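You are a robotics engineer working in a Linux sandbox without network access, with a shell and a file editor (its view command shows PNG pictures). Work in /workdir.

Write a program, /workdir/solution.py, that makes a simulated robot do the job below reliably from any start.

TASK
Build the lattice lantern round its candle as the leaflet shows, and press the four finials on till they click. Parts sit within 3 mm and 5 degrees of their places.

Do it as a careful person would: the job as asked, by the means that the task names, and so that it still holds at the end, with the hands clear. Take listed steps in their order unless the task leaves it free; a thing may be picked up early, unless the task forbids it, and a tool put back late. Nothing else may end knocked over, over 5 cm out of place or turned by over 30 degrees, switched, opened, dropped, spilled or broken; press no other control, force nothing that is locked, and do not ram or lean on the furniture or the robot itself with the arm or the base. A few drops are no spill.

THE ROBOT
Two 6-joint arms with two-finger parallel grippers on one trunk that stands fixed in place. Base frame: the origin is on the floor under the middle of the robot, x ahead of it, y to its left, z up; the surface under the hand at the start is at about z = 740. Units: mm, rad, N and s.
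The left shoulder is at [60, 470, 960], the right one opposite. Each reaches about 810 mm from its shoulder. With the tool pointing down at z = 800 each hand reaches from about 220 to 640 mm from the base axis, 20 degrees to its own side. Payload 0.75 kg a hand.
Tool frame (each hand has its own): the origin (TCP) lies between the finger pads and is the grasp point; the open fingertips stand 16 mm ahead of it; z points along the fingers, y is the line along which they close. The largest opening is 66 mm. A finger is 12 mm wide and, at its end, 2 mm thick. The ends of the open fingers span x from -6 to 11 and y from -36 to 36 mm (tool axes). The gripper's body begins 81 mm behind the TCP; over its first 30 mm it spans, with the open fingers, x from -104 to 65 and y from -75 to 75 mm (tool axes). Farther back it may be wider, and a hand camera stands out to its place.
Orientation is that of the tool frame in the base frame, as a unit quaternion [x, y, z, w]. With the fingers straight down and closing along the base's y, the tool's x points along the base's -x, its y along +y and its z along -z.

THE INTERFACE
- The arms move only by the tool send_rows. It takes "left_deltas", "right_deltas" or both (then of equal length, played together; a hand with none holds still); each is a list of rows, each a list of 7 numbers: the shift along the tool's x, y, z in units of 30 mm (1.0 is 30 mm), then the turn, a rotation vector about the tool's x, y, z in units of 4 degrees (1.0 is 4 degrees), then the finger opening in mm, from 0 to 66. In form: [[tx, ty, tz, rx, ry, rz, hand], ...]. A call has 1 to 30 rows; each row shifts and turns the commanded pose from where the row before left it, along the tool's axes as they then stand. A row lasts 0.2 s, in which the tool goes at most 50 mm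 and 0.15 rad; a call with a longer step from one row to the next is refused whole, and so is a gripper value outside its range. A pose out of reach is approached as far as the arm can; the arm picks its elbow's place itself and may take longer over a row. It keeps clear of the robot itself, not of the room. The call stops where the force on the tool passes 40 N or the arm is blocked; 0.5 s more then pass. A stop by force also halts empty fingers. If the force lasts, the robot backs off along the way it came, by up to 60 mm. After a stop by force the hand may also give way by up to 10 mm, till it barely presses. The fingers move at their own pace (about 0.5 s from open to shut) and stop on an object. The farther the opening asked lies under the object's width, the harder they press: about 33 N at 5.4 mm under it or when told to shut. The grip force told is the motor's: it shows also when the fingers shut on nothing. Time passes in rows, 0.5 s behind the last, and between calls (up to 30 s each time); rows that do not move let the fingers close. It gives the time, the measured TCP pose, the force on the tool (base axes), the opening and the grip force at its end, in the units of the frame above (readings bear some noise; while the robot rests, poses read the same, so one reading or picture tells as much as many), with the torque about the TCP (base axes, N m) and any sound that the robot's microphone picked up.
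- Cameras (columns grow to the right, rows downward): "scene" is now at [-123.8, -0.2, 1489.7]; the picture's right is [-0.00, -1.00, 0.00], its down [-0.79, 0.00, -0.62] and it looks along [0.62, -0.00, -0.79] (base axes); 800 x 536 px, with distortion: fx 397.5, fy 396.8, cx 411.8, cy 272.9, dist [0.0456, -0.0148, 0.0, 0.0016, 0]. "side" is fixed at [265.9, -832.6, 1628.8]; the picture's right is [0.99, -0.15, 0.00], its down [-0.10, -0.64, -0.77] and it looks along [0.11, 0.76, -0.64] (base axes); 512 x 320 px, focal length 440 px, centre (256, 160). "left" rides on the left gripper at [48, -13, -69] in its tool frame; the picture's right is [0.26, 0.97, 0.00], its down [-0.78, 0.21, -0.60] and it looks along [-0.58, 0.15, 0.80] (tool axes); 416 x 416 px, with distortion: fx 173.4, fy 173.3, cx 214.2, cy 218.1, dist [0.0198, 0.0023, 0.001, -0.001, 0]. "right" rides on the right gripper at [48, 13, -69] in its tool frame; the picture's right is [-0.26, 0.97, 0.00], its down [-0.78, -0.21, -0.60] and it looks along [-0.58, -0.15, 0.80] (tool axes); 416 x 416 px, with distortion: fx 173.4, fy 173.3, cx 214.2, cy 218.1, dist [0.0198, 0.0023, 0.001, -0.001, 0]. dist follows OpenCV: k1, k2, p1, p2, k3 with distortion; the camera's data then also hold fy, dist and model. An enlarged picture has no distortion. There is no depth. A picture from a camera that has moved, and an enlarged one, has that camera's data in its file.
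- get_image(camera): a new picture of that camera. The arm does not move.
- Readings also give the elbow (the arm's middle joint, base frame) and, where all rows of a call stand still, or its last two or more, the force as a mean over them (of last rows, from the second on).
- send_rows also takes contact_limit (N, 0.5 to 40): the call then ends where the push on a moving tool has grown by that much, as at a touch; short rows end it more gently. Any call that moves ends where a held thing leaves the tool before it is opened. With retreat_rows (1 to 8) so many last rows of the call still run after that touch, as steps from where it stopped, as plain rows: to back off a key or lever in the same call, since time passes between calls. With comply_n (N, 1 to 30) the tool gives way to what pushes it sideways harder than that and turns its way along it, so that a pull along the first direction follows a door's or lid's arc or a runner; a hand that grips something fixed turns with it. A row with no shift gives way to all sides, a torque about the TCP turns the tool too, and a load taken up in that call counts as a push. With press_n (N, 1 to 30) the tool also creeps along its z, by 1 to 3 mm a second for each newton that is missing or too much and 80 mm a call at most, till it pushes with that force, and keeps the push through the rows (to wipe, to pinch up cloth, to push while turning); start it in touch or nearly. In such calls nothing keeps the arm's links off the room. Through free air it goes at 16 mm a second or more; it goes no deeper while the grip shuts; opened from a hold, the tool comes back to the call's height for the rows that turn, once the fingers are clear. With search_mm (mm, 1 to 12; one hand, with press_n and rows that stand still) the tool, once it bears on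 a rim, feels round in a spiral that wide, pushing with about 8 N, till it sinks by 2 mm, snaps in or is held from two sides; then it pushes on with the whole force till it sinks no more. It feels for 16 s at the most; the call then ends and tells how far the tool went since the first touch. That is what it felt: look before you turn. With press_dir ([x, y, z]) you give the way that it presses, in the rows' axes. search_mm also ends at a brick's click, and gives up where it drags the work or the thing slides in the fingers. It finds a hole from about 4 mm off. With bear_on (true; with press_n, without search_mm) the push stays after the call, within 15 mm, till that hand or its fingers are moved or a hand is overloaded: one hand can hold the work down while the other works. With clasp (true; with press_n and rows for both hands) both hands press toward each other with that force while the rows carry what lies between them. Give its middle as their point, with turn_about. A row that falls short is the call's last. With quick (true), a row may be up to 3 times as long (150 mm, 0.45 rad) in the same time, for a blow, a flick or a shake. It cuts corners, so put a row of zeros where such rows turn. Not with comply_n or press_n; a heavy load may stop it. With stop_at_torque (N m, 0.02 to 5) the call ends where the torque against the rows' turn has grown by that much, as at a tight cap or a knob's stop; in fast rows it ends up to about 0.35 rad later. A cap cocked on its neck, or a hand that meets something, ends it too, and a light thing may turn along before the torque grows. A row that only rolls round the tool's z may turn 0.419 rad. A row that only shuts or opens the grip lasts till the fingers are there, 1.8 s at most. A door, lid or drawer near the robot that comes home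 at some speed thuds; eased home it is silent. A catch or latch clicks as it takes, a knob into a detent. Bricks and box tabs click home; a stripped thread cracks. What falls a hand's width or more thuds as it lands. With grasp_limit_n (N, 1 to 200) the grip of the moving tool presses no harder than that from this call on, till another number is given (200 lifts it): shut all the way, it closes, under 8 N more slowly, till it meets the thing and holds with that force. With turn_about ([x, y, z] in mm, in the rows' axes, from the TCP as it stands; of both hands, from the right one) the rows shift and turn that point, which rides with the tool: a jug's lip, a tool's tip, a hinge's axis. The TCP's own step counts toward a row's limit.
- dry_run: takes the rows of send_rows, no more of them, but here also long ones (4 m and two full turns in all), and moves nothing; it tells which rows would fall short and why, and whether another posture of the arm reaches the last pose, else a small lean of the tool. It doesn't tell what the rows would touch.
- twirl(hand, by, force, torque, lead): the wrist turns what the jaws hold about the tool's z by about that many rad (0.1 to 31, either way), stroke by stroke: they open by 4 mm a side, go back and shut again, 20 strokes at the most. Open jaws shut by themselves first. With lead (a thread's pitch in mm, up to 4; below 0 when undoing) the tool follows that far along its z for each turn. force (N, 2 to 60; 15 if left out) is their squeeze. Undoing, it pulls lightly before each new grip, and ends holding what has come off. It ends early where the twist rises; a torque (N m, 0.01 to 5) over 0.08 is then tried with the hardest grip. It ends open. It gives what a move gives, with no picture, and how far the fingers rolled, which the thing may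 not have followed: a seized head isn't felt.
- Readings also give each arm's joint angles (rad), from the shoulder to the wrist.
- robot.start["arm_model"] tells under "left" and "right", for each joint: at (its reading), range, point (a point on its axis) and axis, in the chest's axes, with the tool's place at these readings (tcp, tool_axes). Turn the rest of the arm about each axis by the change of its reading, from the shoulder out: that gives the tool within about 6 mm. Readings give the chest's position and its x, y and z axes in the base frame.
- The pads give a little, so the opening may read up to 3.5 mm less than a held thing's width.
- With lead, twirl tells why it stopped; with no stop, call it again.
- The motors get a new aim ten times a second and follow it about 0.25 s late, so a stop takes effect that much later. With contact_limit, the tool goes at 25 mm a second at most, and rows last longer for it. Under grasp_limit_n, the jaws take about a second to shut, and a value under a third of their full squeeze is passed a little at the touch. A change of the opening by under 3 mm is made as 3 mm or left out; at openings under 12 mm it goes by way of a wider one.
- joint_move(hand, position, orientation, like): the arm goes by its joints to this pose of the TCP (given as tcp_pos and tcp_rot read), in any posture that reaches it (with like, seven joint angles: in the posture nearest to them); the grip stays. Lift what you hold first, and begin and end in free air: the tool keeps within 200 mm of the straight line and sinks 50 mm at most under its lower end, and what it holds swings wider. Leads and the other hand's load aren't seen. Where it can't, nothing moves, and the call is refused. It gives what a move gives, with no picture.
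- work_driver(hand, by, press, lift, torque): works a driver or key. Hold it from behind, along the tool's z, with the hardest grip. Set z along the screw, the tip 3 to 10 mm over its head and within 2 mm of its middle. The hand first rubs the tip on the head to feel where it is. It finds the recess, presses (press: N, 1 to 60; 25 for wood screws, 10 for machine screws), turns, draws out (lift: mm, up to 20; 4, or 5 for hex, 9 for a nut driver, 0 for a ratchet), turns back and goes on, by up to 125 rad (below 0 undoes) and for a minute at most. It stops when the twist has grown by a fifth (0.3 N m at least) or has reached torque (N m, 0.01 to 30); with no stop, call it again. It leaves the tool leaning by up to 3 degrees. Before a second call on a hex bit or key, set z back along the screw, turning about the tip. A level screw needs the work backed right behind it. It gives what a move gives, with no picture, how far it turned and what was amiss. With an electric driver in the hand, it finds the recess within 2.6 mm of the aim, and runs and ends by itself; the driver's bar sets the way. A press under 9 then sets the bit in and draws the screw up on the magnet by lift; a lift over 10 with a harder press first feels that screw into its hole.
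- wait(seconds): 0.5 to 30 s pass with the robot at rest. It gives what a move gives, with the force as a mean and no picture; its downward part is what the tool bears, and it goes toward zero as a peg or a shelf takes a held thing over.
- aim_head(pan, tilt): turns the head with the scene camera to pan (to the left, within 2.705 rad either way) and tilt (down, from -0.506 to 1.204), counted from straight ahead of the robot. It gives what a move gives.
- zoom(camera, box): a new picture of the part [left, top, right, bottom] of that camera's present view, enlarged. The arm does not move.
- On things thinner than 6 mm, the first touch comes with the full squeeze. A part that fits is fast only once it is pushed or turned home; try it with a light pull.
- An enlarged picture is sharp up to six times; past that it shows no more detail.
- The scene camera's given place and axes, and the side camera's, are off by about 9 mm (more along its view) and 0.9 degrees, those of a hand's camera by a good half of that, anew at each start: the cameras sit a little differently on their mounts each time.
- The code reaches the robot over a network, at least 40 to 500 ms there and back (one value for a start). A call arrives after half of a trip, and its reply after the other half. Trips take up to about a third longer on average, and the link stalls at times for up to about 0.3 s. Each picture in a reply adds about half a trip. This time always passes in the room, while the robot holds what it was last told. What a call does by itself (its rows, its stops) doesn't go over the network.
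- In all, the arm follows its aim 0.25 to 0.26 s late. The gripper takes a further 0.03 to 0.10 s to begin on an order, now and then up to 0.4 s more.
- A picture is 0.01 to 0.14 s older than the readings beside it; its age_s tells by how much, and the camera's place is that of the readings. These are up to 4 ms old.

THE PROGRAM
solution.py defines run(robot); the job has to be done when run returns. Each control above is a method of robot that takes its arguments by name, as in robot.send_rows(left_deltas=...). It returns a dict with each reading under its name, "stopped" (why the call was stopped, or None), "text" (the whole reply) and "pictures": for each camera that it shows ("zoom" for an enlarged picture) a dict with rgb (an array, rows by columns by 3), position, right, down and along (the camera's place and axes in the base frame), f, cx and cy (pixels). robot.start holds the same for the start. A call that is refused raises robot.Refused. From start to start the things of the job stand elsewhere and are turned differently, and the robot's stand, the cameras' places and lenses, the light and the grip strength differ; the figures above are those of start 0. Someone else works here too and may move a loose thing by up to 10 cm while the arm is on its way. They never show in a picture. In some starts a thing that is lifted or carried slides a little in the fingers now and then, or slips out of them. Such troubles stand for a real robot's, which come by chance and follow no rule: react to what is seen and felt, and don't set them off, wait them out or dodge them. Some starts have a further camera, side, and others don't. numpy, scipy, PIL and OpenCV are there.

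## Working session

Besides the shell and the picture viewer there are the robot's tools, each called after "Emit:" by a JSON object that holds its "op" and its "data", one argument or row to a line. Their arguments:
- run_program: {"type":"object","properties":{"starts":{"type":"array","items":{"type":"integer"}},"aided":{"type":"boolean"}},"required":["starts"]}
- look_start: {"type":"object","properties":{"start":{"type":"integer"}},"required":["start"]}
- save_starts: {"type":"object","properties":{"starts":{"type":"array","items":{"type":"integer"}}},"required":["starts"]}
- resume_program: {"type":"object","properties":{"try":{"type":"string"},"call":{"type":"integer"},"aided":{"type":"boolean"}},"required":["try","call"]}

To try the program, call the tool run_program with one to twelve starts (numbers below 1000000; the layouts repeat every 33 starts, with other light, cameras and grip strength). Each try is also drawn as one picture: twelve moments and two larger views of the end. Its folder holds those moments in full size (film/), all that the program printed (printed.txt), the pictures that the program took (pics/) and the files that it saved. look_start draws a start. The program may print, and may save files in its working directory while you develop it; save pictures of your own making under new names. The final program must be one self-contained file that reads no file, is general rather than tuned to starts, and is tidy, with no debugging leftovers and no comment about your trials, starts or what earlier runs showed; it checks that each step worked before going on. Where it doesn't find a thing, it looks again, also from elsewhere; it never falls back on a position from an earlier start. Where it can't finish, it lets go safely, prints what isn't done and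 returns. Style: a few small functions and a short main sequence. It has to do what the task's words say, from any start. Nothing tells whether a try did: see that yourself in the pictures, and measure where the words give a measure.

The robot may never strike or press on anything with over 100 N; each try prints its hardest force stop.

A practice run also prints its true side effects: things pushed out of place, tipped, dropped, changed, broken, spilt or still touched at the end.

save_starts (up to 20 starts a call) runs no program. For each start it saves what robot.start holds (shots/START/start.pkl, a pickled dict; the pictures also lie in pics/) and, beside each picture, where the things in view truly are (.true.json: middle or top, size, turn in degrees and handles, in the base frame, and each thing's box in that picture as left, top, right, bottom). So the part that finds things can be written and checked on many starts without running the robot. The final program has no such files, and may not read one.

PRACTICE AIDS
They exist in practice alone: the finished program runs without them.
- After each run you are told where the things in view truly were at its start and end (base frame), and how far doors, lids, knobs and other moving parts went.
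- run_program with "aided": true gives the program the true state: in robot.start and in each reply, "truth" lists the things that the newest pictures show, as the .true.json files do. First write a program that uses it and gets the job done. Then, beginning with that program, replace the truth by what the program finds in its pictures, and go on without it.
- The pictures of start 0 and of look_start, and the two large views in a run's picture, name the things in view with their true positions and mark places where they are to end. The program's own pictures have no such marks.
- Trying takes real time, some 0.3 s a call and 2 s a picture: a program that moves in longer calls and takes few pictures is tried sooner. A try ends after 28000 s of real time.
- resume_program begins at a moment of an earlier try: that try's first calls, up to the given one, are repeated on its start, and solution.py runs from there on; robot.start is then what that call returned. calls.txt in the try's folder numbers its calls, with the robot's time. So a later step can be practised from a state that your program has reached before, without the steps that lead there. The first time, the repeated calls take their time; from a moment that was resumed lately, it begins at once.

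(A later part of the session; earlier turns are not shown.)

Emit:
{"op": "run_program", "data": {
  "starts": [248,249,250,251,252,253,254,255,256,257,258,259]
}}

```text
start 248: the program ran to its end; ended at 2966 s after 1063 calls; force stops 0; side effects: none; picture: runs/037_start248/film.png
truly, at the start (base frame, mm): lantern base middle [556.0, -3.0, 754.0], turned 88.0 degrees; brass candle socket middle [421.0, -28.0, 751.0], turned 2.0 degrees; battery candle middle [293.0, 125.0, 774.0], turned -85.0 degrees; grooved post middle [391.0, 145.0, 830.0], turned -90.0 degrees; grooved post middle [447.0, 145.0, 830.0], turned -90.0 degrees; grooved post middle [503.0, 145.0, 830.0], turned -90.0 degrees; grooved post middle [559.0, 145.0, 830.0], turned -90.0 degrees; lattice pane middle [394.0, -180.0, 810.0], turned -90.0 degrees; lattice pane middle [448.0, -180.0, 810.0], turned -90.0 degrees; lattice pane middle [502.0, -180.0, 810.0], turned -90.0 degrees; lattice pane middle [556.0, -180.0, 810.0], turned -90.0 degrees; crown frame middle [548.0, 277.0, 755.0], turned -88.0 degrees; lattice grille middle [355.0, 296.0, 757.0], turned -71.0 degrees; finial middle [453.0, -301.0, 749.0], turned 138.0 degrees; finial middle [636.0, -263.0, 749.0], turned -54.0 degrees; finial middle [449.0, -255.0, 749.0], turned -5.0 degrees
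truly, at the end (base frame, mm): lantern base middle [333.0, -19.0, 754.0], turned 106.0 degrees; brass candle socket middle [333.0, -19.0, 773.0], turned -179.0 degrees; battery candle middle [334.0, -19.0, 800.0], turned 170.0 degrees; grooved post middle [399.0, -56.0, 832.0], turned 106.0 degrees; grooved post middle [295.0, -85.0, 832.0], turned 15.0 degrees; grooved post middle [266.0, 19.0, 832.0], turned -74.0 degrees; grooved post middle [370.0, 48.0, 832.0], turned -164.0 degrees; lattice pane middle [384.0, -4.0, 826.0], turned 106.0 degrees; lattice pane middle [280.0, -33.0, 826.0], turned 106.0 degrees; lattice pane middle [347.0, -71.0, 826.0], turned -165.0 degrees; lattice pane middle [318.0, 33.0, 826.0], turned -164.0 degrees; crown frame middle [333.0, -19.0, 899.0], turned -74.0 degrees; lattice grille middle [333.0, -18.0, 917.0], turned 16.0 degrees; finial middle [295.0, -86.0, 919.0], turned -91.0 degrees; finial middle [399.0, -56.0, 919.0], turned 146.0 degrees; finial middle [370.0, 48.0, 919.0], turned 169.0 degrees
Handling the base: stopped in row 14 (left hand): the held thing left the tool; the commanded pose is now the measured one.
Handling the socket: stopped in row 12 (right hand): the held thing left the tool; the commanded pose is now the measured one.
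The lantern is built.

start 249: the program ran to its end; ended at 2719 s after 1039 calls; force stops 0; side effects: none; picture: runs/037_start249/film.png
truly, at the start (base frame, mm): lantern base middle [526.0, 0.0, 754.0], turned -111.0 degrees; brass candle socket middle [335.0, -26.0, 751.0], turned 118.0 degrees; battery candle middle [399.0, -299.0, 774.0], turned 32.0 degrees; grooved post middle [391.0, 145.0, 830.0], turned -90.0 degrees; grooved post middle [447.0, 145.0, 830.0], turned -90.0 degrees; grooved post middle [503.0, 145.0, 830.0], turned -90.0 degrees; grooved post middle [559.0, 145.0, 830.0], turned -90.0 degrees; lattice pane middle [394.0, -180.0, 810.0], turned -90.0 degrees; lattice pane middle [448.0, -180.0, 810.0], turned -90.0 degrees; lattice pane middle [502.0, -180.0, 810.0], turned -90.0 degrees; lattice pane middle [556.0, -180.0, 810.0], turned -90.0 degrees; crown frame middle [539.0, 302.0, 755.0], turned 69.0 degrees; lattice grille middle [364.0, 266.0, 757.0], turned -126.0 degrees; finial middle [351.0, -91.0, 749.0], turned -157.0 degrees; finial middle [291.0, -91.0, 749.0], turned 63.0 degrees; finial middle [327.0, -185.0, 749.0], turned 165.0 degrees
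truly, at the end (base frame, mm): lantern base middle [330.0, -18.0, 754.0], turned -75.0 degrees; brass candle socket middle [330.0, -18.0, 773.0], turned -77.0 degrees; battery candle middle [330.0, -17.0, 800.0], turned 92.0 degrees; grooved post middle [397.0, -56.0, 832.0], turned 105.0 degrees; grooved post middle [292.0, -85.0, 832.0], turned 16.0 degrees; grooved post middle [368.0, 48.0, 832.0], turned -165.0 degrees; grooved post middle [264.0, 20.0, 832.0], turned -76.0 degrees; lattice pane middle [382.0, -4.0, 826.0], turned 105.0 degrees; lattice pane middle [278.0, -32.0, 826.0], turned 105.0 degrees; lattice pane middle [344.0, -70.0, 826.0], turned -165.0 degrees; lattice pane middle [316.0, 34.0, 826.0], turned -165.0 degrees; crown frame middle [330.0, -18.0, 899.0], turned 105.0 degrees; lattice grille middle [331.0, -18.0, 916.0], turned -75.0 degrees; finial middle [397.0, -56.0, 919.0], turned -70.0 degrees; finial middle [368.0, 48.0, 919.0], turned 160.0 degrees; finial middle [292.0, -85.0, 919.0], turned -90.0 degrees
Handling the base: stopped in row 21 (left hand): the held thing left the tool; the commanded pose is now the measured one.
Handling the base: stopped in row 7 (right hand): the held thing left the tool; the commanded pose is now the measured one.
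The lantern is built.

start 250: the program ran to its end; ended at 2749 s after 1018 calls; force stops 0; side effects: none; picture: runs/037_start250/film.png
truly, at the start (base frame, mm): lantern base middle [577.0, -49.0, 754.0], turned -108.0 degrees; brass candle socket middle [355.0, -134.0, 751.0], turned 110.0 degrees; battery candle middle [374.0, 66.0, 774.0], turned 111.0 degrees; grooved post middle [441.0, 95.0, 830.0], turned -90.0 degrees; grooved post middle [497.0, 95.0, 830.0], turned -90.0 degrees; grooved post middle [553.0, 95.0, 830.0], turned -90.0 degrees; grooved post middle [609.0, 95.0, 830.0], turned -90.0 degrees; lattice pane middle [444.0, -230.0, 810.0], turned -90.0 degrees; lattice pane middle [498.0, -230.0, 810.0], turned -90.0 degrees; lattice pane middle [552.0, -230.0, 810.0], turned -90.0 degrees; lattice pane middle [606.0, -230.0, 810.0], turned -90.0 degrees; crown frame middle [571.0, 272.0, 755.0], turned -103.0 degrees; lattice grille middle [394.0, 215.0, 757.0], turned -165.0 degrees; finial middle [527.0, -313.0, 749.0], turned 155.0 degrees; finial middle [708.0, -337.0, 749.0], turned -2.0 degrees; finial middle [419.0, 6.0, 749.0], turned 3.0 degrees
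truly, at the end (base frame, mm): lantern base middle [382.0, -86.0, 754.0], turned -91.0 degrees; brass candle socket middle [382.0, -87.0, 773.0], turned -145.0 degrees; battery candle middle [381.0, -86.0, 800.0], turned 154.0 degrees; grooved post middle [435.0, -141.0, 832.0], turned 89.0 degrees; grooved post middle [327.0, -139.0, 832.0], turned -1.0 degrees; grooved post middle [329.0, -31.0, 832.0], turned -91.0 degrees; grooved post middle [437.0, -33.0, 832.0], turned 179.0 degrees; lattice pane middle [328.0, -85.0, 826.0], turned 89.0 degrees; lattice pane middle [381.0, -140.0, 826.0], turned -1.0 degrees; lattice pane middle [436.0, -88.0, 826.0], turned -91.0 degrees; lattice pane middle [383.0, -32.0, 826.0], turned 179.0 degrees; crown frame middle [382.0, -87.0, 899.0], turned 179.0 degrees; lattice grille middle [394.0, 215.0, 757.0], turned -165.0 degrees; finial middle [327.0, -139.0, 919.0], turned -160.0 degrees; finial middle [435.0, -141.0, 919.0], turned 114.0 degrees; finial middle [329.0, -31.0, 919.0], turned 140.0 degrees
Stopped: no hand can move the finial. Not done: finial, grille.

start 251: the program ran to its end; ended at 2738 s after 962 calls; force stops 0; side effects: none; picture: runs/037_start251/film.png
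truly, at the start (base frame, mm): lantern base middle [489.0, 103.0, 754.0], turned -1.0 degrees; brass candle socket middle [317.0, 211.0, 751.0], turned 144.0 degrees; battery candle middle [287.0, 48.0, 774.0], turned -24.0 degrees; grooved post middle [391.0, 245.0, 830.0], turned -90.0 degrees; grooved post middle [447.0, 245.0, 830.0], turned -90.0 degrees; grooved post middle [503.0, 245.0, 830.0], turned -90.0 degrees; grooved post middle [559.0, 245.0, 830.0], turned -90.0 degrees; lattice pane middle [394.0, -80.0, 810.0], turned -90.0 degrees; lattice pane middle [448.0, -80.0, 810.0], turned -90.0 degrees; lattice pane middle [502.0, -80.0, 810.0], turned -90.0 degrees; lattice pane middle [556.0, -80.0, 810.0], turned -90.0 degrees; crown frame middle [619.0, 421.0, 752.0], turned 45.0 degrees; lattice grille middle [346.0, 412.0, 757.0], turned 139.0 degrees; finial middle [354.0, -72.0, 749.0], turned -79.0 degrees; finial middle [628.0, -234.0, 749.0], turned -114.0 degrees; finial middle [290.0, -163.0, 749.0], turned -99.0 degrees
truly, at the end (base frame, mm): lantern base middle [337.0, 67.0, 754.0], turned 30.0 degrees; brass candle socket middle [338.0, 66.0, 773.0], turned -17.0 degrees; battery candle middle [338.0, 66.0, 800.0], turned 81.0 degrees; grooved post middle [318.0, -8.0, 832.0], turned 30.0 degrees; grooved post middle [411.0, 47.0, 832.0], turned 121.0 degrees; grooved post middle [357.0, 141.0, 832.0], turned -150.0 degrees; grooved post middle [263.0, 86.0, 832.0], turned -60.0 degrees; lattice pane middle [384.0, 94.0, 826.0], turned -60.0 degrees; lattice pane middle [364.0, 19.0, 826.0], turned -150.0 degrees; lattice pane middle [290.0, 40.0, 826.0], turned -60.0 degrees; lattice pane middle [311.0, 114.0, 826.0], turned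 -150.0 degrees; crown frame middle [338.0, 66.0, 899.0], turned -60.0 degrees; lattice grille middle [338.0, 67.0, 916.0], turned -150.0 degrees; finial middle [357.0, 141.0, 919.0], turned -168.0 degrees; finial middle [318.0, -8.0, 919.0], turned 177.0 degrees; finial middle [263.0, 86.0, 919.0], turned -161.0 degrees
Handling the finial: the finial is not where it was.
The lantern is built.

start 252: the program ran to its end; ended at 3037 s after 1031 calls; force stops 0; side effects: none; picture: runs/037_start252/film.png
truly, at the start (base frame, mm): lantern base middle [551.0, -43.0, 754.0], turned 172.0 degrees; brass candle socket middle [388.0, 21.0, 751.0], turned 9.0 degrees; battery candle middle [397.0, -308.0, 774.0], turned -167.0 degrees; grooved post middle [441.0, 95.0, 830.0], turned -90.0 degrees; grooved post middle [497.0, 95.0, 830.0], turned -90.0 degrees; grooved post middle [553.0, 95.0, 830.0], turned -90.0 degrees; grooved post middle [609.0, 95.0, 830.0], turned -90.0 degrees; lattice pane middle [444.0, -230.0, 810.0], turned -90.0 degrees; lattice pane middle [498.0, -230.0, 810.0], turned -90.0 degrees; lattice pane middle [552.0, -230.0, 810.0], turned -90.0 degrees; lattice pane middle [606.0, -230.0, 810.0], turned -90.0 degrees; crown frame middle [532.0, 233.0, 755.0], turned -86.0 degrees; lattice grille middle [374.0, 239.0, 757.0], turned -149.0 degrees; finial middle [676.0, -328.0, 749.0], turned 82.0 degrees; finial middle [407.0, -214.0, 749.0], turned 74.0 degrees; finial middle [422.0, -103.0, 749.0], turned -105.0 degrees
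truly, at the end (base frame, mm): lantern base middle [381.0, -87.0, 754.0], turned 179.0 degrees; brass candle socket middle [382.0, -86.0, 773.0], turned 80.0 degrees; battery candle middle [382.0, -86.0, 800.0], turned 117.0 degrees; grooved post middle [434.0, -141.0, 832.0], turned 89.0 degrees; grooved post middle [327.0, -140.0, 832.0], turned 2.0 degrees; grooved post middle [328.0, -32.0, 832.0], turned -91.0 degrees; grooved post middle [436.0, -33.0, 832.0], turned 179.0 degrees; lattice pane middle [327.0, -86.0, 826.0], turned 89.0 degrees; lattice pane middle [380.0, -140.0, 826.0], turned -1.0 degrees; lattice pane middle [435.0, -87.0, 826.0], turned -91.0 degrees; lattice pane middle [382.0, -33.0, 826.0], turned 179.0 degrees; crown frame middle [381.0, -86.0, 899.0], turned -91.0 degrees; lattice grille middle [380.0, -86.0, 916.0], turned 89.0 degrees; finial middle [435.0, -141.0, 919.0], turned -53.0 degrees; finial middle [328.0, -32.0, 919.0], turned 175.0 degrees; finial middle [436.0, -33.0, 919.0], turned 145.0 degrees
Handling the finial: the finial is not where it was.
Handling the finial: the finial lies another way round.
The lantern is built.

start 253: the program ran to its end; ended at 2704 s after 1012 calls; force stops 0; side effects: none; picture: runs/037_start253/film.png
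truly, at the start (base frame, mm): lantern base middle [533.0, -15.0, 754.0], turned -33.0 degrees; brass candle socket middle [282.0, -141.0, 751.0], turned -168.0 degrees; battery candle middle [331.0, -38.0, 774.0], turned 49.0 degrees; grooved post middle [391.0, 145.0, 830.0], turned -90.0 degrees; grooved post middle [447.0, 145.0, 830.0], turned -90.0 degrees; grooved post middle [503.0, 145.0, 830.0], turned -90.0 degrees; grooved post middle [559.0, 145.0, 830.0], turned -90.0 degrees; lattice pane middle [394.0, -180.0, 810.0], turned -90.0 degrees; lattice pane middle [448.0, -180.0, 810.0], turned -90.0 degrees; lattice pane middle [502.0, -180.0, 810.0], turned -90.0 degrees; lattice pane middle [556.0, -180.0, 810.0], turned -90.0 degrees; crown frame middle [557.0, 300.0, 755.0], turned -71.0 degrees; lattice grille middle [299.0, 348.0, 758.0], turned -171.0 degrees; finial middle [328.0, -273.0, 749.0], turned 38.0 degrees; finial middle [627.0, -161.0, 749.0], turned 141.0 degrees; finial middle [455.0, -326.0, 749.0], turned 12.0 degrees
truly, at the end (base frame, mm): lantern base middle [331.0, 2.0, 754.0], turned -76.0 degrees; brass candle socket middle [331.0, 2.0, 773.0], turned 103.0 degrees; battery candle middle [331.0, 1.0, 800.0], turned 49.0 degrees; grooved post middle [396.0, -37.0, 832.0], turned 104.0 degrees; grooved post middle [292.0, -64.0, 832.0], turned 14.0 degrees; grooved post middle [370.0, 68.0, 832.0], turned -166.0 degrees; grooved post middle [265.0, 41.0, 832.0], turned -76.0 degrees; lattice pane middle [344.0, -51.0, 826.0], turned 14.0 degrees; lattice pane middle [383.0, 15.0, 826.0], turned -76.0 degrees; lattice pane middle [278.0, -11.0, 826.0], turned -76.0 degrees; lattice pane middle [317.0, 54.0, 826.0],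 turned -166.0 degrees; crown frame middle [331.0, 2.0, 899.0], turned -166.0 degrees; lattice grille middle [330.0, 3.0, 917.0], turned -76.0 degrees; finial middle [396.0, -38.0, 919.0], turned -89.0 degrees; finial middle [265.0, 42.0, 919.0], turned -148.0 degrees; finial middle [292.0, -64.0, 919.0], turned -47.0 degrees
Handling the candle: the candle is not where it was.
The lantern is built.

start 254: the program ran to its end; ended at 2225 s after 954 calls; force stops 2, the hardest at 54 N; side effects: none; picture: runs/037_start254/film.png
truly, at the start (base frame, mm): lantern base middle [540.0, -15.0, 754.0], turned -88.0 degrees; brass candle socket middle [300.0, -43.0, 751.0], turned -136.0 degrees; battery candle middle [327.0, 87.0, 774.0], turned -78.0 degrees; grooved post middle [391.0, 145.0, 830.0], turned -90.0 degrees; grooved post middle [447.0, 145.0, 830.0], turned -90.0 degrees; grooved post middle [503.0, 145.0, 830.0], turned -90.0 degrees; grooved post middle [559.0, 145.0, 830.0], turned -90.0 degrees; lattice pane middle [394.0, -180.0, 810.0], turned -90.0 degrees; lattice pane middle [448.0, -180.0, 810.0], turned -90.0 degrees; lattice pane middle [502.0, -180.0, 810.0], turned -90.0 degrees; lattice pane middle [556.0, -180.0, 810.0], turned -90.0 degrees; crown frame middle [526.0, 282.0, 755.0], turned -111.0 degrees; lattice grille middle [358.0, 278.0, 757.0], turned -20.0 degrees; finial middle [539.0, -274.0, 749.0], turned -160.0 degrees; finial middle [381.0, -73.0, 749.0], turned 172.0 degrees; finial middle [450.0, -358.0, 749.0], turned 114.0 degrees
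truly, at the end (base frame, mm): lantern base middle [333.0, -38.0, 754.0], turned -91.0 degrees; brass candle socket middle [333.0, -39.0, 773.0], turned 163.0 degrees; battery candle middle [334.0, -39.0, 800.0], turned 148.0 degrees; grooved post middle [386.0, -93.0, 832.0], turned 89.0 degrees; grooved post middle [278.0, -92.0, 832.0], turned -1.0 degrees; grooved post middle [280.0, 16.0, 832.0], turned -91.0 degrees; grooved post middle [388.0, 15.0, 832.0], turned 179.0 degrees; lattice pane middle [332.0, -92.0, 826.0], turned -1.0 degrees; lattice pane middle [446.0, -191.0, 820.0], turned -90.0 degrees; lattice pane middle [278.0, -38.0, 826.0], turned -91.0 degrees; lattice pane middle [333.0, 15.0, 826.0], turned 179.0 degrees; crown frame middle [526.0, 282.0, 755.0], turned -111.0 degrees; lattice grille middle [358.0, 278.0, 757.0], turned -20.0 degrees; finial middle [539.0, -274.0, 749.0], turned -160.0 degrees; finial middle [312.0, -217.0, 749.0], turned 179.0 degrees; finial middle [450.0, -358.0, 749.0], turned 114.0 degrees
Handling the base: stopped in row 3 (left hand): the held thing left the tool; the commanded pose is now the measured one.
Handling the base: stopped in row 18 (right hand): the force on the tool passed its limit at 51 N (the readings are from after the stop); the commanded pose is now the measured one.
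Handling the pane: the pane does not go in.
Stopped: no hand can move the pane. Not done: pane, crown, finial, grille.

start 255: the program ran to its end; ended at 2886 s after 1147 calls; force stops 0; side effects: none; picture: runs/037_start255/film.png
truly, at the start (base frame, mm): lantern base middle [563.0, 142.0, 754.0], turned -89.0 degrees; brass candle socket middle [409.0, 60.0, 751.0], turned 84.0 degrees; battery candle middle [428.0, 144.0, 774.0], turned -128.0 degrees; grooved post middle [391.0, 245.0, 830.0], turned -90.0 degrees; grooved post middle [447.0, 245.0, 830.0], turned -90.0 degrees; grooved post middle [503.0, 245.0, 830.0], turned -90.0 degrees; grooved post middle [559.0, 245.0, 830.0], turned -90.0 degrees; lattice pane middle [394.0, -80.0, 810.0], turned -90.0 degrees; lattice pane middle [448.0, -80.0, 810.0], turned -90.0 degrees; lattice pane middle [502.0, -80.0, 810.0], turned -90.0 degrees; lattice pane middle [556.0, -80.0, 810.0], turned -90.0 degrees; crown frame middle [622.0, 386.0, 753.0], turned -93.0 degrees; lattice grille middle [383.0, 368.0, 757.0], turned -70.0 degrees; finial middle [467.0, -200.0, 749.0], turned 142.0 degrees; finial middle [664.0, -227.0, 749.0], turned 12.0 degrees; finial middle [284.0, -209.0, 749.0], turned 66.0 degrees
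truly, at the end (base frame, mm): lantern base middle [335.0, 65.0, 754.0], turned -48.0 degrees; brass candle socket middle [335.0, 64.0, 773.0], turned 129.0 degrees; battery candle middle [335.0, 63.0, 800.0], turned 170.0 degrees; grooved post middle [331.0, -12.0, 832.0], turned 42.0 degrees; grooved post middle [412.0, 61.0, 832.0], turned 132.0 degrees; grooved post middle [339.0, 141.0, 832.0], turned -138.0 degrees; grooved post middle [259.0, 69.0, 832.0], turned -48.0 degrees; lattice pane middle [376.0, 100.0, 826.0], turned -48.0 degrees; lattice pane middle [372.0, 25.0, 826.0], turned -138.0 degrees; lattice pane middle [295.0, 28.0, 826.0], turned -48.0 degrees; lattice pane middle [300.0, 105.0, 826.0], turned -138.0 degrees; crown frame middle [335.0, 64.0, 899.0], turned -138.0 degrees; lattice grille middle [383.0, 368.0, 757.0], turned -70.0 degrees; finial middle [259.0, 69.0, 919.0], turned -137.0 degrees; finial middle [339.0, 141.0, 919.0], turned -171.0 degrees; finial middle [412.0, 61.0, 919.0], turned -90.0 degrees
Handling the finial: the finial lies another way round.
Handling the finial: the finial does not go in.
Handling the finial: the finial does not go in.
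Stopped: a finial was not found. Not done: finial, grille.

start 256: the program ran to its end; ended at 2599 s after 968 calls; force stops 0; side effects: none; picture: runs/037_start256/film.png
truly, at the start (base frame, mm): lantern base middle [522.0, -5.0, 754.0], turned -99.0 degrees; brass candle socket middle [386.0, 4.0, 751.0], turned 6.0 degrees; battery candle middle [291.0, -170.0, 774.0], turned -109.0 degrees; grooved post middle [391.0, 145.0, 830.0], turned -90.0 degrees; grooved post middle [447.0, 145.0, 830.0], turned -90.0 degrees; grooved post middle [503.0, 145.0, 830.0], turned -90.0 degrees; grooved post middle [559.0, 145.0, 830.0], turned -90.0 degrees; lattice pane middle [394.0, -180.0, 810.0], turned -90.0 degrees; lattice pane middle [448.0, -180.0, 810.0], turned -90.0 degrees; lattice pane middle [502.0, -180.0, 810.0], turned -90.0 degrees; lattice pane middle [556.0, -180.0, 810.0], turned -90.0 degrees; crown frame middle [478.0, 267.0, 755.0], turned -13.0 degrees; lattice grille middle [321.0, 280.0, 757.0], turned 89.0 degrees; finial middle [320.0, -14.0, 749.0], turned -31.0 degrees; finial middle [506.0, -314.0, 749.0], turned -145.0 degrees; finial middle [621.0, -338.0, 749.0], turned 160.0 degrees
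truly, at the end (base frame, mm): lantern base middle [332.0, -17.0, 754.0], turned -75.0 degrees; brass candle socket middle [332.0, -17.0, 773.0], turned 66.0 degrees; battery candle middle [332.0, -18.0, 800.0], turned -33.0 degrees; grooved post middle [398.0, -55.0, 832.0], turned 105.0 degrees; grooved post middle [294.0, -83.0, 832.0], turned 15.0 degrees; grooved post middle [266.0, 22.0, 832.0], turned -76.0 degrees; grooved post middle [371.0, 49.0, 832.0], turned -164.0 degrees; lattice pane middle [385.0, -3.0, 826.0], turned 105.0 degrees; lattice pane middle [280.0, -30.0, 826.0], turned 105.0 degrees; lattice pane middle [346.0, -70.0, 826.0], turned -165.0 degrees; lattice pane middle [318.0, 35.0, 826.0], turned -165.0 degrees; crown frame middle [333.0, -17.0, 899.0], turned -165.0 degrees; lattice grille middle [333.0, -16.0, 917.0], turned -75.0 degrees; finial middle [266.0, 22.0, 919.0], turned -129.0 degrees; finial middle [399.0, -56.0, 919.0], turned -73.0 degrees; finial middle [294.0, -83.0, 919.0], turned -92.0 degrees
The lantern is built.

start 257: the program ran to its end; ended at 2741 s after 1101 calls; force stops 0; side effects: none; picture: runs/037_start257/film.png
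truly, at the start (base frame, mm): lantern base middle [551.0, -31.0, 754.0], turned 91.0 degrees; brass candle socket middle [345.0, -227.0, 751.0], turned 96.0 degrees; battery candle middle [400.0, 22.0, 774.0], turned -119.0 degrees; grooved post middle [441.0, 95.0, 830.0], turned -90.0 degrees; grooved post middle [497.0, 95.0, 830.0], turned -90.0 degrees; grooved post middle [553.0, 95.0, 830.0], turned -90.0 degrees; grooved post middle [609.0, 95.0, 830.0], turned -90.0 degrees; lattice pane middle [444.0, -230.0, 810.0], turned -90.0 degrees; lattice pane middle [498.0, -230.0, 810.0], turned -90.0 degrees; lattice pane middle [552.0, -230.0, 810.0], turned -90.0 degrees; lattice pane middle [606.0, -230.0, 810.0], turned -90.0 degrees; crown frame middle [637.0, 247.0, 753.0], turned 34.0 degrees; lattice grille middle [416.0, 218.0, 757.0], turned -141.0 degrees; finial middle [576.0, -326.0, 749.0], turned -168.0 degrees; finial middle [636.0, -306.0, 749.0], turned 55.0 degrees; finial middle [432.0, -136.0, 749.0], turned 121.0 degrees
truly, at the end (base frame, mm): lantern base middle [385.0, -87.0, 754.0], turned 89.0 degrees; brass candle socket middle [384.0, -87.0, 773.0], turned 35.0 degrees; battery candle middle [384.0, -87.0, 800.0], turned 16.0 degrees; grooved post middle [330.0, -140.0, 832.0], turned -1.0 degrees; grooved post middle [438.0, -141.0, 832.0], turned 89.0 degrees; grooved post middle [331.0, -32.0, 832.0], turned -91.0 degrees; grooved post middle [439.0, -33.0, 832.0], turned -180.0 degrees; lattice pane middle [384.0, -141.0, 826.0], turned -1.0 degrees; lattice pane middle [439.0, -87.0, 826.0], turned 89.0 degrees; lattice pane middle [331.0, -86.0, 826.0], turned -90.0 degrees; lattice pane middle [385.0, -33.0, 826.0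], turned 179.0 degrees; crown frame middle [385.0, -87.0, 899.0], turned 0.0 degrees; lattice grille middle [385.0, -87.0, 916.0], turned 90.0 degrees; finial middle [438.0, -141.0, 919.0], turned -91.0 degrees; finial middle [439.0, -33.0, 919.0], turned -161.0 degrees; finial middle [330.0, -140.0, 919.0], turned 154.0 degrees
The lantern is built.

start 258: the program ran to its end; ended at 2424 s after 998 calls; force stops 0; side effects: none; picture: runs/037_start258/film.png
truly, at the start (base frame, mm): lantern base middle [481.0, -7.0, 754.0], turned 102.0 degrees; brass candle socket middle [317.0, 210.0, 751.0], turned -113.0 degrees; battery candle middle [288.0, 107.0, 774.0], turned 49.0 degrees; grooved post middle [391.0, 145.0, 830.0], turned -90.0 degrees; grooved post middle [447.0, 145.0, 830.0], turned -90.0 degrees; grooved post middle [503.0, 145.0, 830.0], turned -90.0 degrees; grooved post middle [559.0, 145.0, 830.0], turned -90.0 degrees; lattice pane middle [394.0, -180.0, 810.0], turned -90.0 degrees; lattice pane middle [448.0, -180.0, 810.0], turned -90.0 degrees; lattice pane middle [502.0, -180.0, 810.0], turned -90.0 degrees; lattice pane middle [556.0, -180.0, 810.0], turned -90.0 degrees; crown frame middle [574.0, 253.0, 754.0], turned 172.0 degrees; lattice grille middle [420.0, 274.0, 758.0], turned -113.0 degrees; finial middle [475.0, -312.0, 749.0], turned -118.0 degrees; finial middle [644.0, -216.0, 749.0], turned -25.0 degrees; finial middle [298.0, -203.0, 749.0], turned 46.0 degrees
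truly, at the end (base frame, mm): lantern base middle [333.0, -22.0, 754.0], turned 105.0 degrees; brass candle socket middle [333.0, -22.0, 773.0], turned -42.0 degrees; battery candle middle [333.0, -22.0, 800.0], turned -11.0 degrees; grooved post middle [399.0, -59.0, 832.0], turned 105.0 degrees; grooved post middle [295.0, -88.0, 832.0], turned 15.0 degrees; grooved post middle [266.0, 16.0, 832.0], turned -75.0 degrees; grooved post middle [370.0, 45.0, 832.0], turned -165.0 degrees; lattice pane middle [347.0, -73.0, 826.0], turned 15.0 degrees; lattice pane middle [384.0, -7.0, 826.0], turned -75.0 degrees; lattice pane middle [281.0, -35.0, 826.0], turned -75.0 degrees; lattice pane middle [319.0, 31.0, 826.0], turned -165.0 degrees; crown frame middle [332.0, -22.0, 899.0], turned -165.0 degrees; lattice grille middle [332.0, -21.0, 916.0], turned 106.0 degrees; finial middle [399.0, -59.0, 919.0], turned -74.0 degrees; finial middle [266.0, 16.0, 919.0], turned -169.0 degrees; finial middle [295.0, -88.0, 919.0], turned 65.0 degrees
Handling the finial: the finial is not where it was.
The lantern is built.

start 259: the program ran to its end; ended at 2805 s after 972 calls; force stops 0; side effects: none; picture: runs/037_start259/film.png
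truly, at the start (base frame, mm): lantern base middle [512.0, 10.0, 754.0], turned 75.0 degrees; brass candle socket middle [357.0, -42.0, 751.0], turned 80.0 degrees; battery candle middle [333.0, 47.0, 774.0], turned 15.0 degrees; grooved post middle [391.0, 145.0, 830.0], turned -90.0 degrees; grooved post middle [447.0, 145.0, 830.0], turned -90.0 degrees; grooved post middle [503.0, 145.0, 830.0], turned -90.0 degrees; grooved post middle [559.0, 145.0, 830.0], turned -90.0 degrees; lattice pane middle [394.0, -180.0, 810.0], turned -90.0 degrees; lattice pane middle [448.0, -180.0, 810.0], turned -90.0 degrees; lattice pane middle [502.0, -180.0, 810.0], turned -90.0 degrees; lattice pane middle [556.0, -180.0, 810.0], turned -90.0 degrees; crown frame middle [545.0, 303.0, 755.0], turned 115.0 degrees; lattice grille middle [365.0, 293.0, 757.0], turned 9.0 degrees; finial middle [284.0, -120.0, 749.0], turned 90.0 degrees; finial middle [588.0, -286.0, 749.0], turned -9.0 degrees; finial middle [401.0, -279.0, 749.0], turned -154.0 degrees
truly, at the end (base frame, mm): lantern base middle [330.0, -16.0, 754.0], turned 106.0 degrees; brass candle socket middle [330.0, -16.0, 773.0], turned -176.0 degrees; battery candle middle [330.0, -17.0, 800.0], turned -45.0 degrees; grooved post middle [396.0, -53.0, 832.0], turned 106.0 degrees; grooved post middle [293.0, -83.0, 832.0], turned 16.0 degrees; grooved post middle [263.0, 21.0, 832.0], turned -74.0 degrees; grooved post middle [367.0, 51.0, 832.0], turned -164.0 degrees; lattice pane middle [382.0, -1.0, 826.0], turned -74.0 degrees; lattice pane middle [278.0, -31.0, 826.0], turned 106.0 degrees; lattice pane middle [344.0, -68.0, 826.0], turned -164.0 degrees; lattice pane middle [315.0, 36.0, 826.0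], turned -164.0 degrees; crown frame middle [330.0, -15.0, 899.0], turned 16.0 degrees; lattice grille middle [330.0, -15.0, 917.0], turned -164.0 degrees; finial middle [293.0, -83.0, 919.0], turned -55.0 degrees; finial middle [367.0, 51.0, 919.0], turned 177.0 degrees; finial middle [263.0, 21.0, 919.0], turned -41.0 degrees
The lantern is built.
```

```bash
cd /workdir; for s in 254 255; do echo == $s; wc -l runs/037_start$s/calls.txt; ls runs/037_start$s/pics/*.png | wc -l; ls runs/037_start$s/pics | sort -V | tail -2; ls runs/037_start$s/film | tr '\n' ' '; grep -v -E "s (send_rows|zoom)$" runs/037_start$s/calls.txt; done
```

```text
== 254
954 runs/037_start254/calls.txt
419
1019_zoom.json
1019_zoom.png
00_0s.png 01_45s.png 02_104s.png 03_192s.png 04_336s.png 05_543s.png 06_758s.png 07_998s.png 08_1232s.png 09_1517s.png 10_1870s.png 11_2225s.png 5 28.5 s aim_head
6 28.8 s get_image
== 255
1147 runs/037_start255/calls.txt
412
1215_zoom.json
1215_zoom.png
00_0s.png 01_47s.png 02_122s.png 03_249s.png 04_408s.png 05_645s.png 06_990s.png 07_1222s.png 08_1504s.png 09_1860s.png 10_2419s.png 11_2886s.png 4 20.3 s aim_head
5 20.4 s get_image
```

View /workdir/runs/037_start254/film.png

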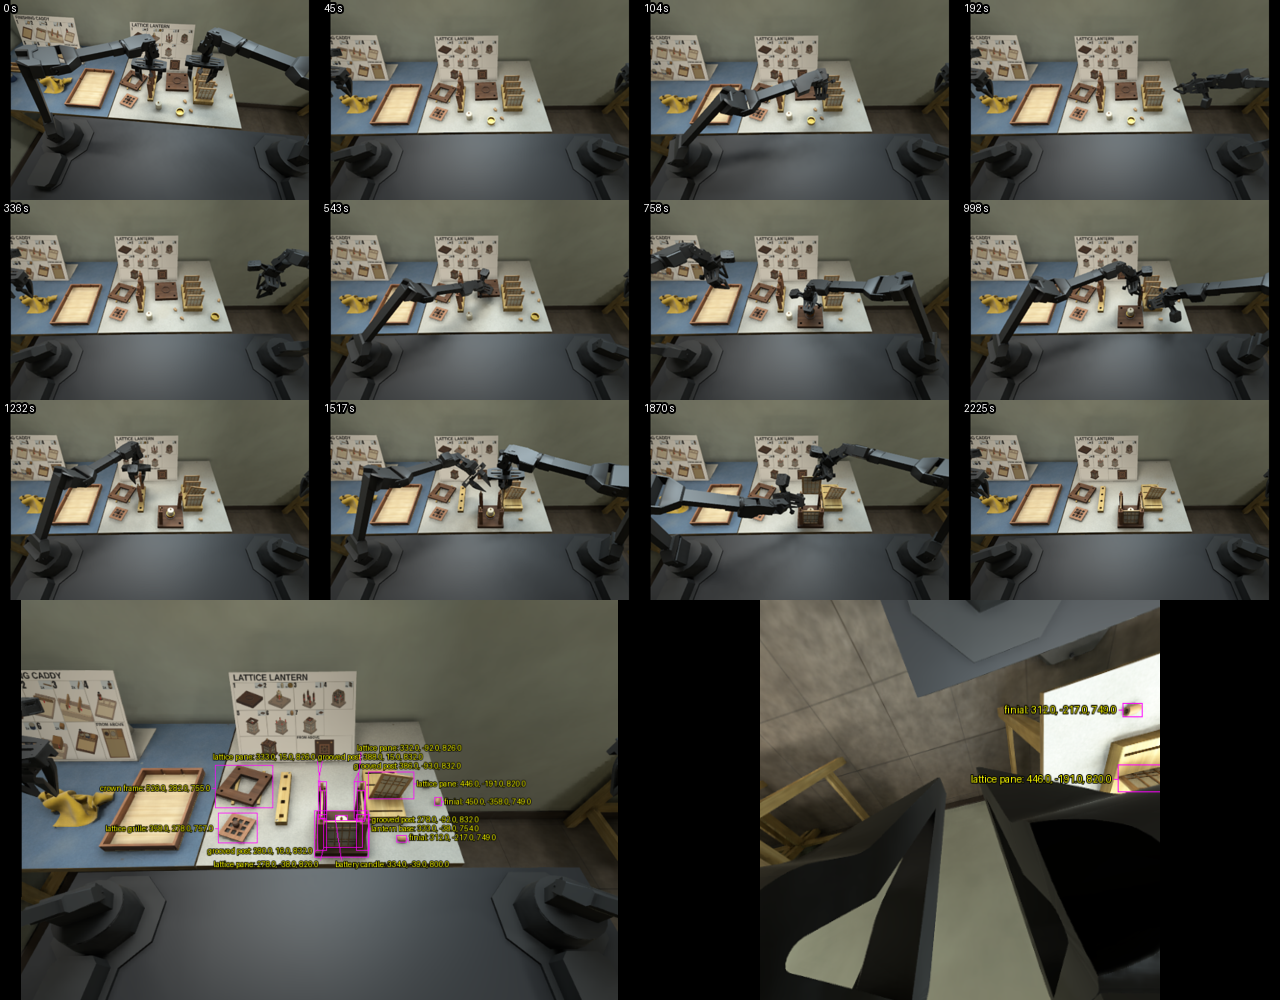

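View /workdir/runs/037_start255/film.png

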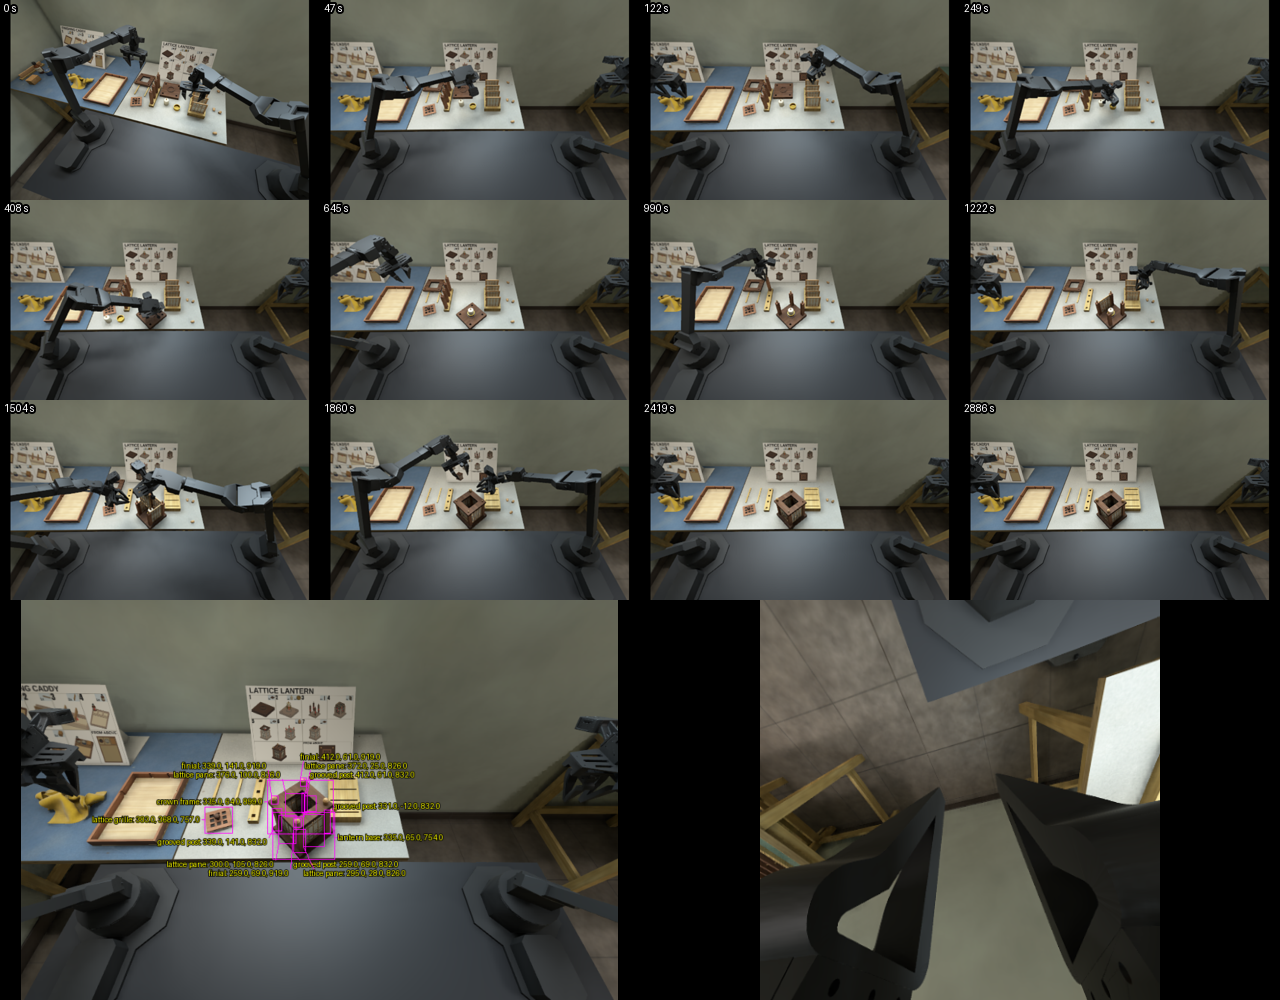

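```bash
cd /workdir; cmp solution.py solution_037.py && echo same; wc -l solution.py; ls runs | tail -15
```

```text
same
1752 solution.py
036_start245
036_start246
036_start247
037_start248
037_start249
037_start250
037_start251
037_start252
037_start253
037_start254
037_start255
037_start256
037_start257
037_start258
037_start259
```

```bash
cd /workdir; for s in 254 255; do echo == $s; cat runs/037_start$s/printed.txt | tail -30; ls runs/037_start$s | head; done; ls src
```

```text
== 254
Handling the base: stopped in row 3 (left hand): the held thing left the tool; the commanded pose is now the measured one.
Handling the base: stopped in row 18 (right hand): the force on the tool passed its limit at 51 N (the readings are from after the stop); the commanded pose is now the measured one.
Handling the pane: the pane does not go in.
Stopped: no hand can move the pane. Not done: pane, crown, finial, grille.
calls.txt
film
film.png
pics
printed.txt
solution.py
== 255
Handling the finial: the finial lies another way round.
Handling the finial: the finial does not go in.
Handling the finial: the finial does not go in.
Stopped: a finial was not found. Not done: finial, grille.
calls.txt
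film
film.png
pics
printed.txt
solution.py
10_geometry.py
20_shapes.py
22_parts.py
30_vision.py
40_search.py
45_bench.py
50_arm.py
60_room.py
65_plan.py
70_handle.py
90_main.py
98_debug.py
```

```bash
cd /workdir; grep -n "another way round" -B45 -A25 src/70_handle.py | head -170; cat dev/z6.py; cat dev/replay.py | head -60
```

```text
1-
2-
3-# ---------------------------------------------------------------- taking and putting
4-
5-def sight(bench, arm, thing):
6-    """The pose of a thing as this arm reckons it, from its hand's camera; it is matched with what it sits in."""
7-    group, sigma = [thing], PROPPED if thing.shape is CROWN else ON_TABLE
8-    if thing.state == "racked":
9-        group = [part for part in bench.all(thing.shape) if part.state == "racked"] + bench.all(RACKS[thing.shape][0])
10-    if thing.state == "built" and thing.shape is FINIAL:
11-        group += bench.all(CROWN)
12-    if len(group) > 1:
13-        sigma = spread(2.5, 2.5, 2, 0.4, 0.4, 0.4)
14-    body, known = [(part.shape, part.pose) for part in group], [*arm.body(), *bench.placed(*group)]
15-    view, pivot = arm.view(corners_of([(thing.shape, thing.pose)]), 35), pose(middle_of([(thing.shape, thing.pose)]))
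16-    move, quality, _ = fit = match([view], body, pivot, sigma, known)
17-    trace("sight", thing.shape.name, quality, to_twist(inv(pivot) @ move @ pivot) / spread(1, 1, 1, 1, 1, 1))
18-    snap("sight", view, moved(move, body), known)
19-    if thing.state == "loose" and thing.shape is FINIAL:
20-        rival = max(((*match([view], moved(spin, body), pivot, sigma, known), spin)
21-                     for spin in pivot @ ROUND @ inv(pivot)), key=evidence)
22-        if rival[1] > FOUND and evidence(rival) > 1.3 * evidence(fit):
23-            thing.pose = rival[0] @ rival[3] @ thing.pose
24:            raise Trouble("the finial lies another way round")
25-    if quality < (0.3 if thing.state == "built" and thing.shape is FINIAL else 0.38):
26-        if thing.state == "loose":
27-            bench.things.remove(thing)
28-            bench.search_missing(arm, arm.view(), arm.body())
29-        raise Trouble(f"the {thing.shape.name} is not where it was")
30-    return move @ thing.pose
31-
32-
33-def holds(move):
34-    return move.arm.opening == 0 and max(move.how.width - 4.5, 2) < move.arm.width < move.how.opening - 2
35-
36-
37-def approach(bench, move):
38-    """Brings the open hand to its grip on a thing, guided by its camera; gives the thing's pose."""
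39-    arm, thing = move.arm, move.thing
40-    arm.grip(move.how.opening)
41-    travel(arm, thing.pose @ move.grip @ shift(z=-STAND_OFF), obstacles(bench))
42-    trace("   arrived", (arm.tool() - thing.pose @ move.grip @ shift(z=-STAND_OFF))[:3, 3])
43-    where = sight(bench, arm, thing)
44-    for back in (STAND_OFF, 22, 0):
45-        tool = where @ move.grip @ shift(z=-back)
46-        arm.line(tool, 6)
47-        trace("   near", back, (arm.tool() - tool)[:3, 3])
48-        if apart(arm.tool(), tool)[0] > 8 or back == 0 and not arm.settle(tool):
49-            raise Trouble(f"the {arm.side} hand is held back")
from lib import *
import lib,re
from multiprocessing import Pool
lib.trace=lambda *a:None
def cases(d):
    fs=sorted(glob.glob(d+'/ck*.pkl'),key=lambda f:int(re.findall(r'ck(\d+)',f)[0]))
    if not fs: return
    b,arms=ck(fs[0][8:]);done=set()
    for f in sorted(glob.glob(d+'/pics/*_zoom.json'),key=lambda f:int(re.findall(r'(\d+)_zoom',f)[0])):
        j=json.load(open(f))
        if j['position'][2]>1000 or j['f']<250: continue
        for k,t in enumerate(b.all(FINIAL)):
            c=apply(t.pose,(0,0,12.5))
            if k in done or not 90<np.linalg.norm(c-j['position'])<165: continue
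            v=load(f[:-5]+'.png');raw=v.pose;best=None
            for arm in arms:
                e=arm.errors;arm.errors=np.zeros(15);q=arm.joints_for(raw@inv(arm.mount));arm.errors=e
                if slack(q)<-0.1: continue
                arm.q=q;v.pose=arm.camera();arm.width=32
                off=np.linalg.norm(v.project(c)-np.array(v.image.shape[1::-1])/2)
                if best is None or off<best[0]: best=(off,arm,v.pose)
            if best and best[0]<25:
                v.pose=best[2];done.add(k);yield f,v,t,[*best[1].body(),*b.placed(t)]
def one(d):
    cv2.setNumThreads(1);out=[]
    for f,v,t,known in cases(d):
        pivot=pose(apply(t.pose,(0,0,12.5)));t0=time.time()
        fits=[match([v],[(FINIAL,pivot@r@inv(pivot)@t.pose)],pivot,ON_TABLE,known) for r in ROUND]
        ev=np.array([evidence(x) for x in fits]);yaw=np.array([(heading(x[0])/DEG+15*k+180)%360-180 for k,x in enumerate(fits)])
        far=abs(yaw-yaw[0])>12;k=ev.argmax();r=np.where(far,ev,0).argmax()
        out.append(f'{f[8:-10]} q0 {fits[0][1]:.2f} yaw0 {yaw[0]:.0f} best yaw {yaw[k]:.0f} q {fits[k][1]:.2f} x{ev[k]/ev[0]:.2f} | rival yaw {yaw[r]:.0f} q {fits[r][1]:.2f} x{ev[r]/ev[0]:.2f} | rev x{ev[12]/ev[0]:.2f} {time.time()-t0:.1f}s')
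    return out
if __name__=='__main__':
    with Pool(2) as p:
        for o in p.imap(one,sorted(glob.glob('../runs/03[2356]_*'))):
            for l in o: print(l,flush=True)
"""offline replay of Bench and of the calibration looks of a run"""
from lib import *
import lib,re
lib.trace=lambda *a:None; lib.snap=lambda *a,**k:None
class Replay:
    def __init__(s,run):
        s.dir=f'/workdir/runs/{run}/pics'
        s.fs=sorted(glob.glob(s.dir+'/*.png'),key=lambda f:int(re.findall(r'(\d+)_[a-z]+\.png',f)[0]))
    def pic(s,f):
        d=json.load(open(f[:-4]+'.json'));d['rgb']=np.array(Image.open(f).convert('RGB'));return d
    def aim_head(s,**k): pass
    def get_image(s,camera):
        z=[i for i,f in enumerate(s.fs) if f.endswith('zoom.png')][0]
        f=[f for f in s.fs[:z] if f.endswith('scene.png')][-1];s.fs=s.fs[z:]
        return {'pictures':{'scene':s.pic(f)}}
    def zoom(s,**k): return {'pictures':{'zoom':s.pic(s.fs.pop(0))}}
```

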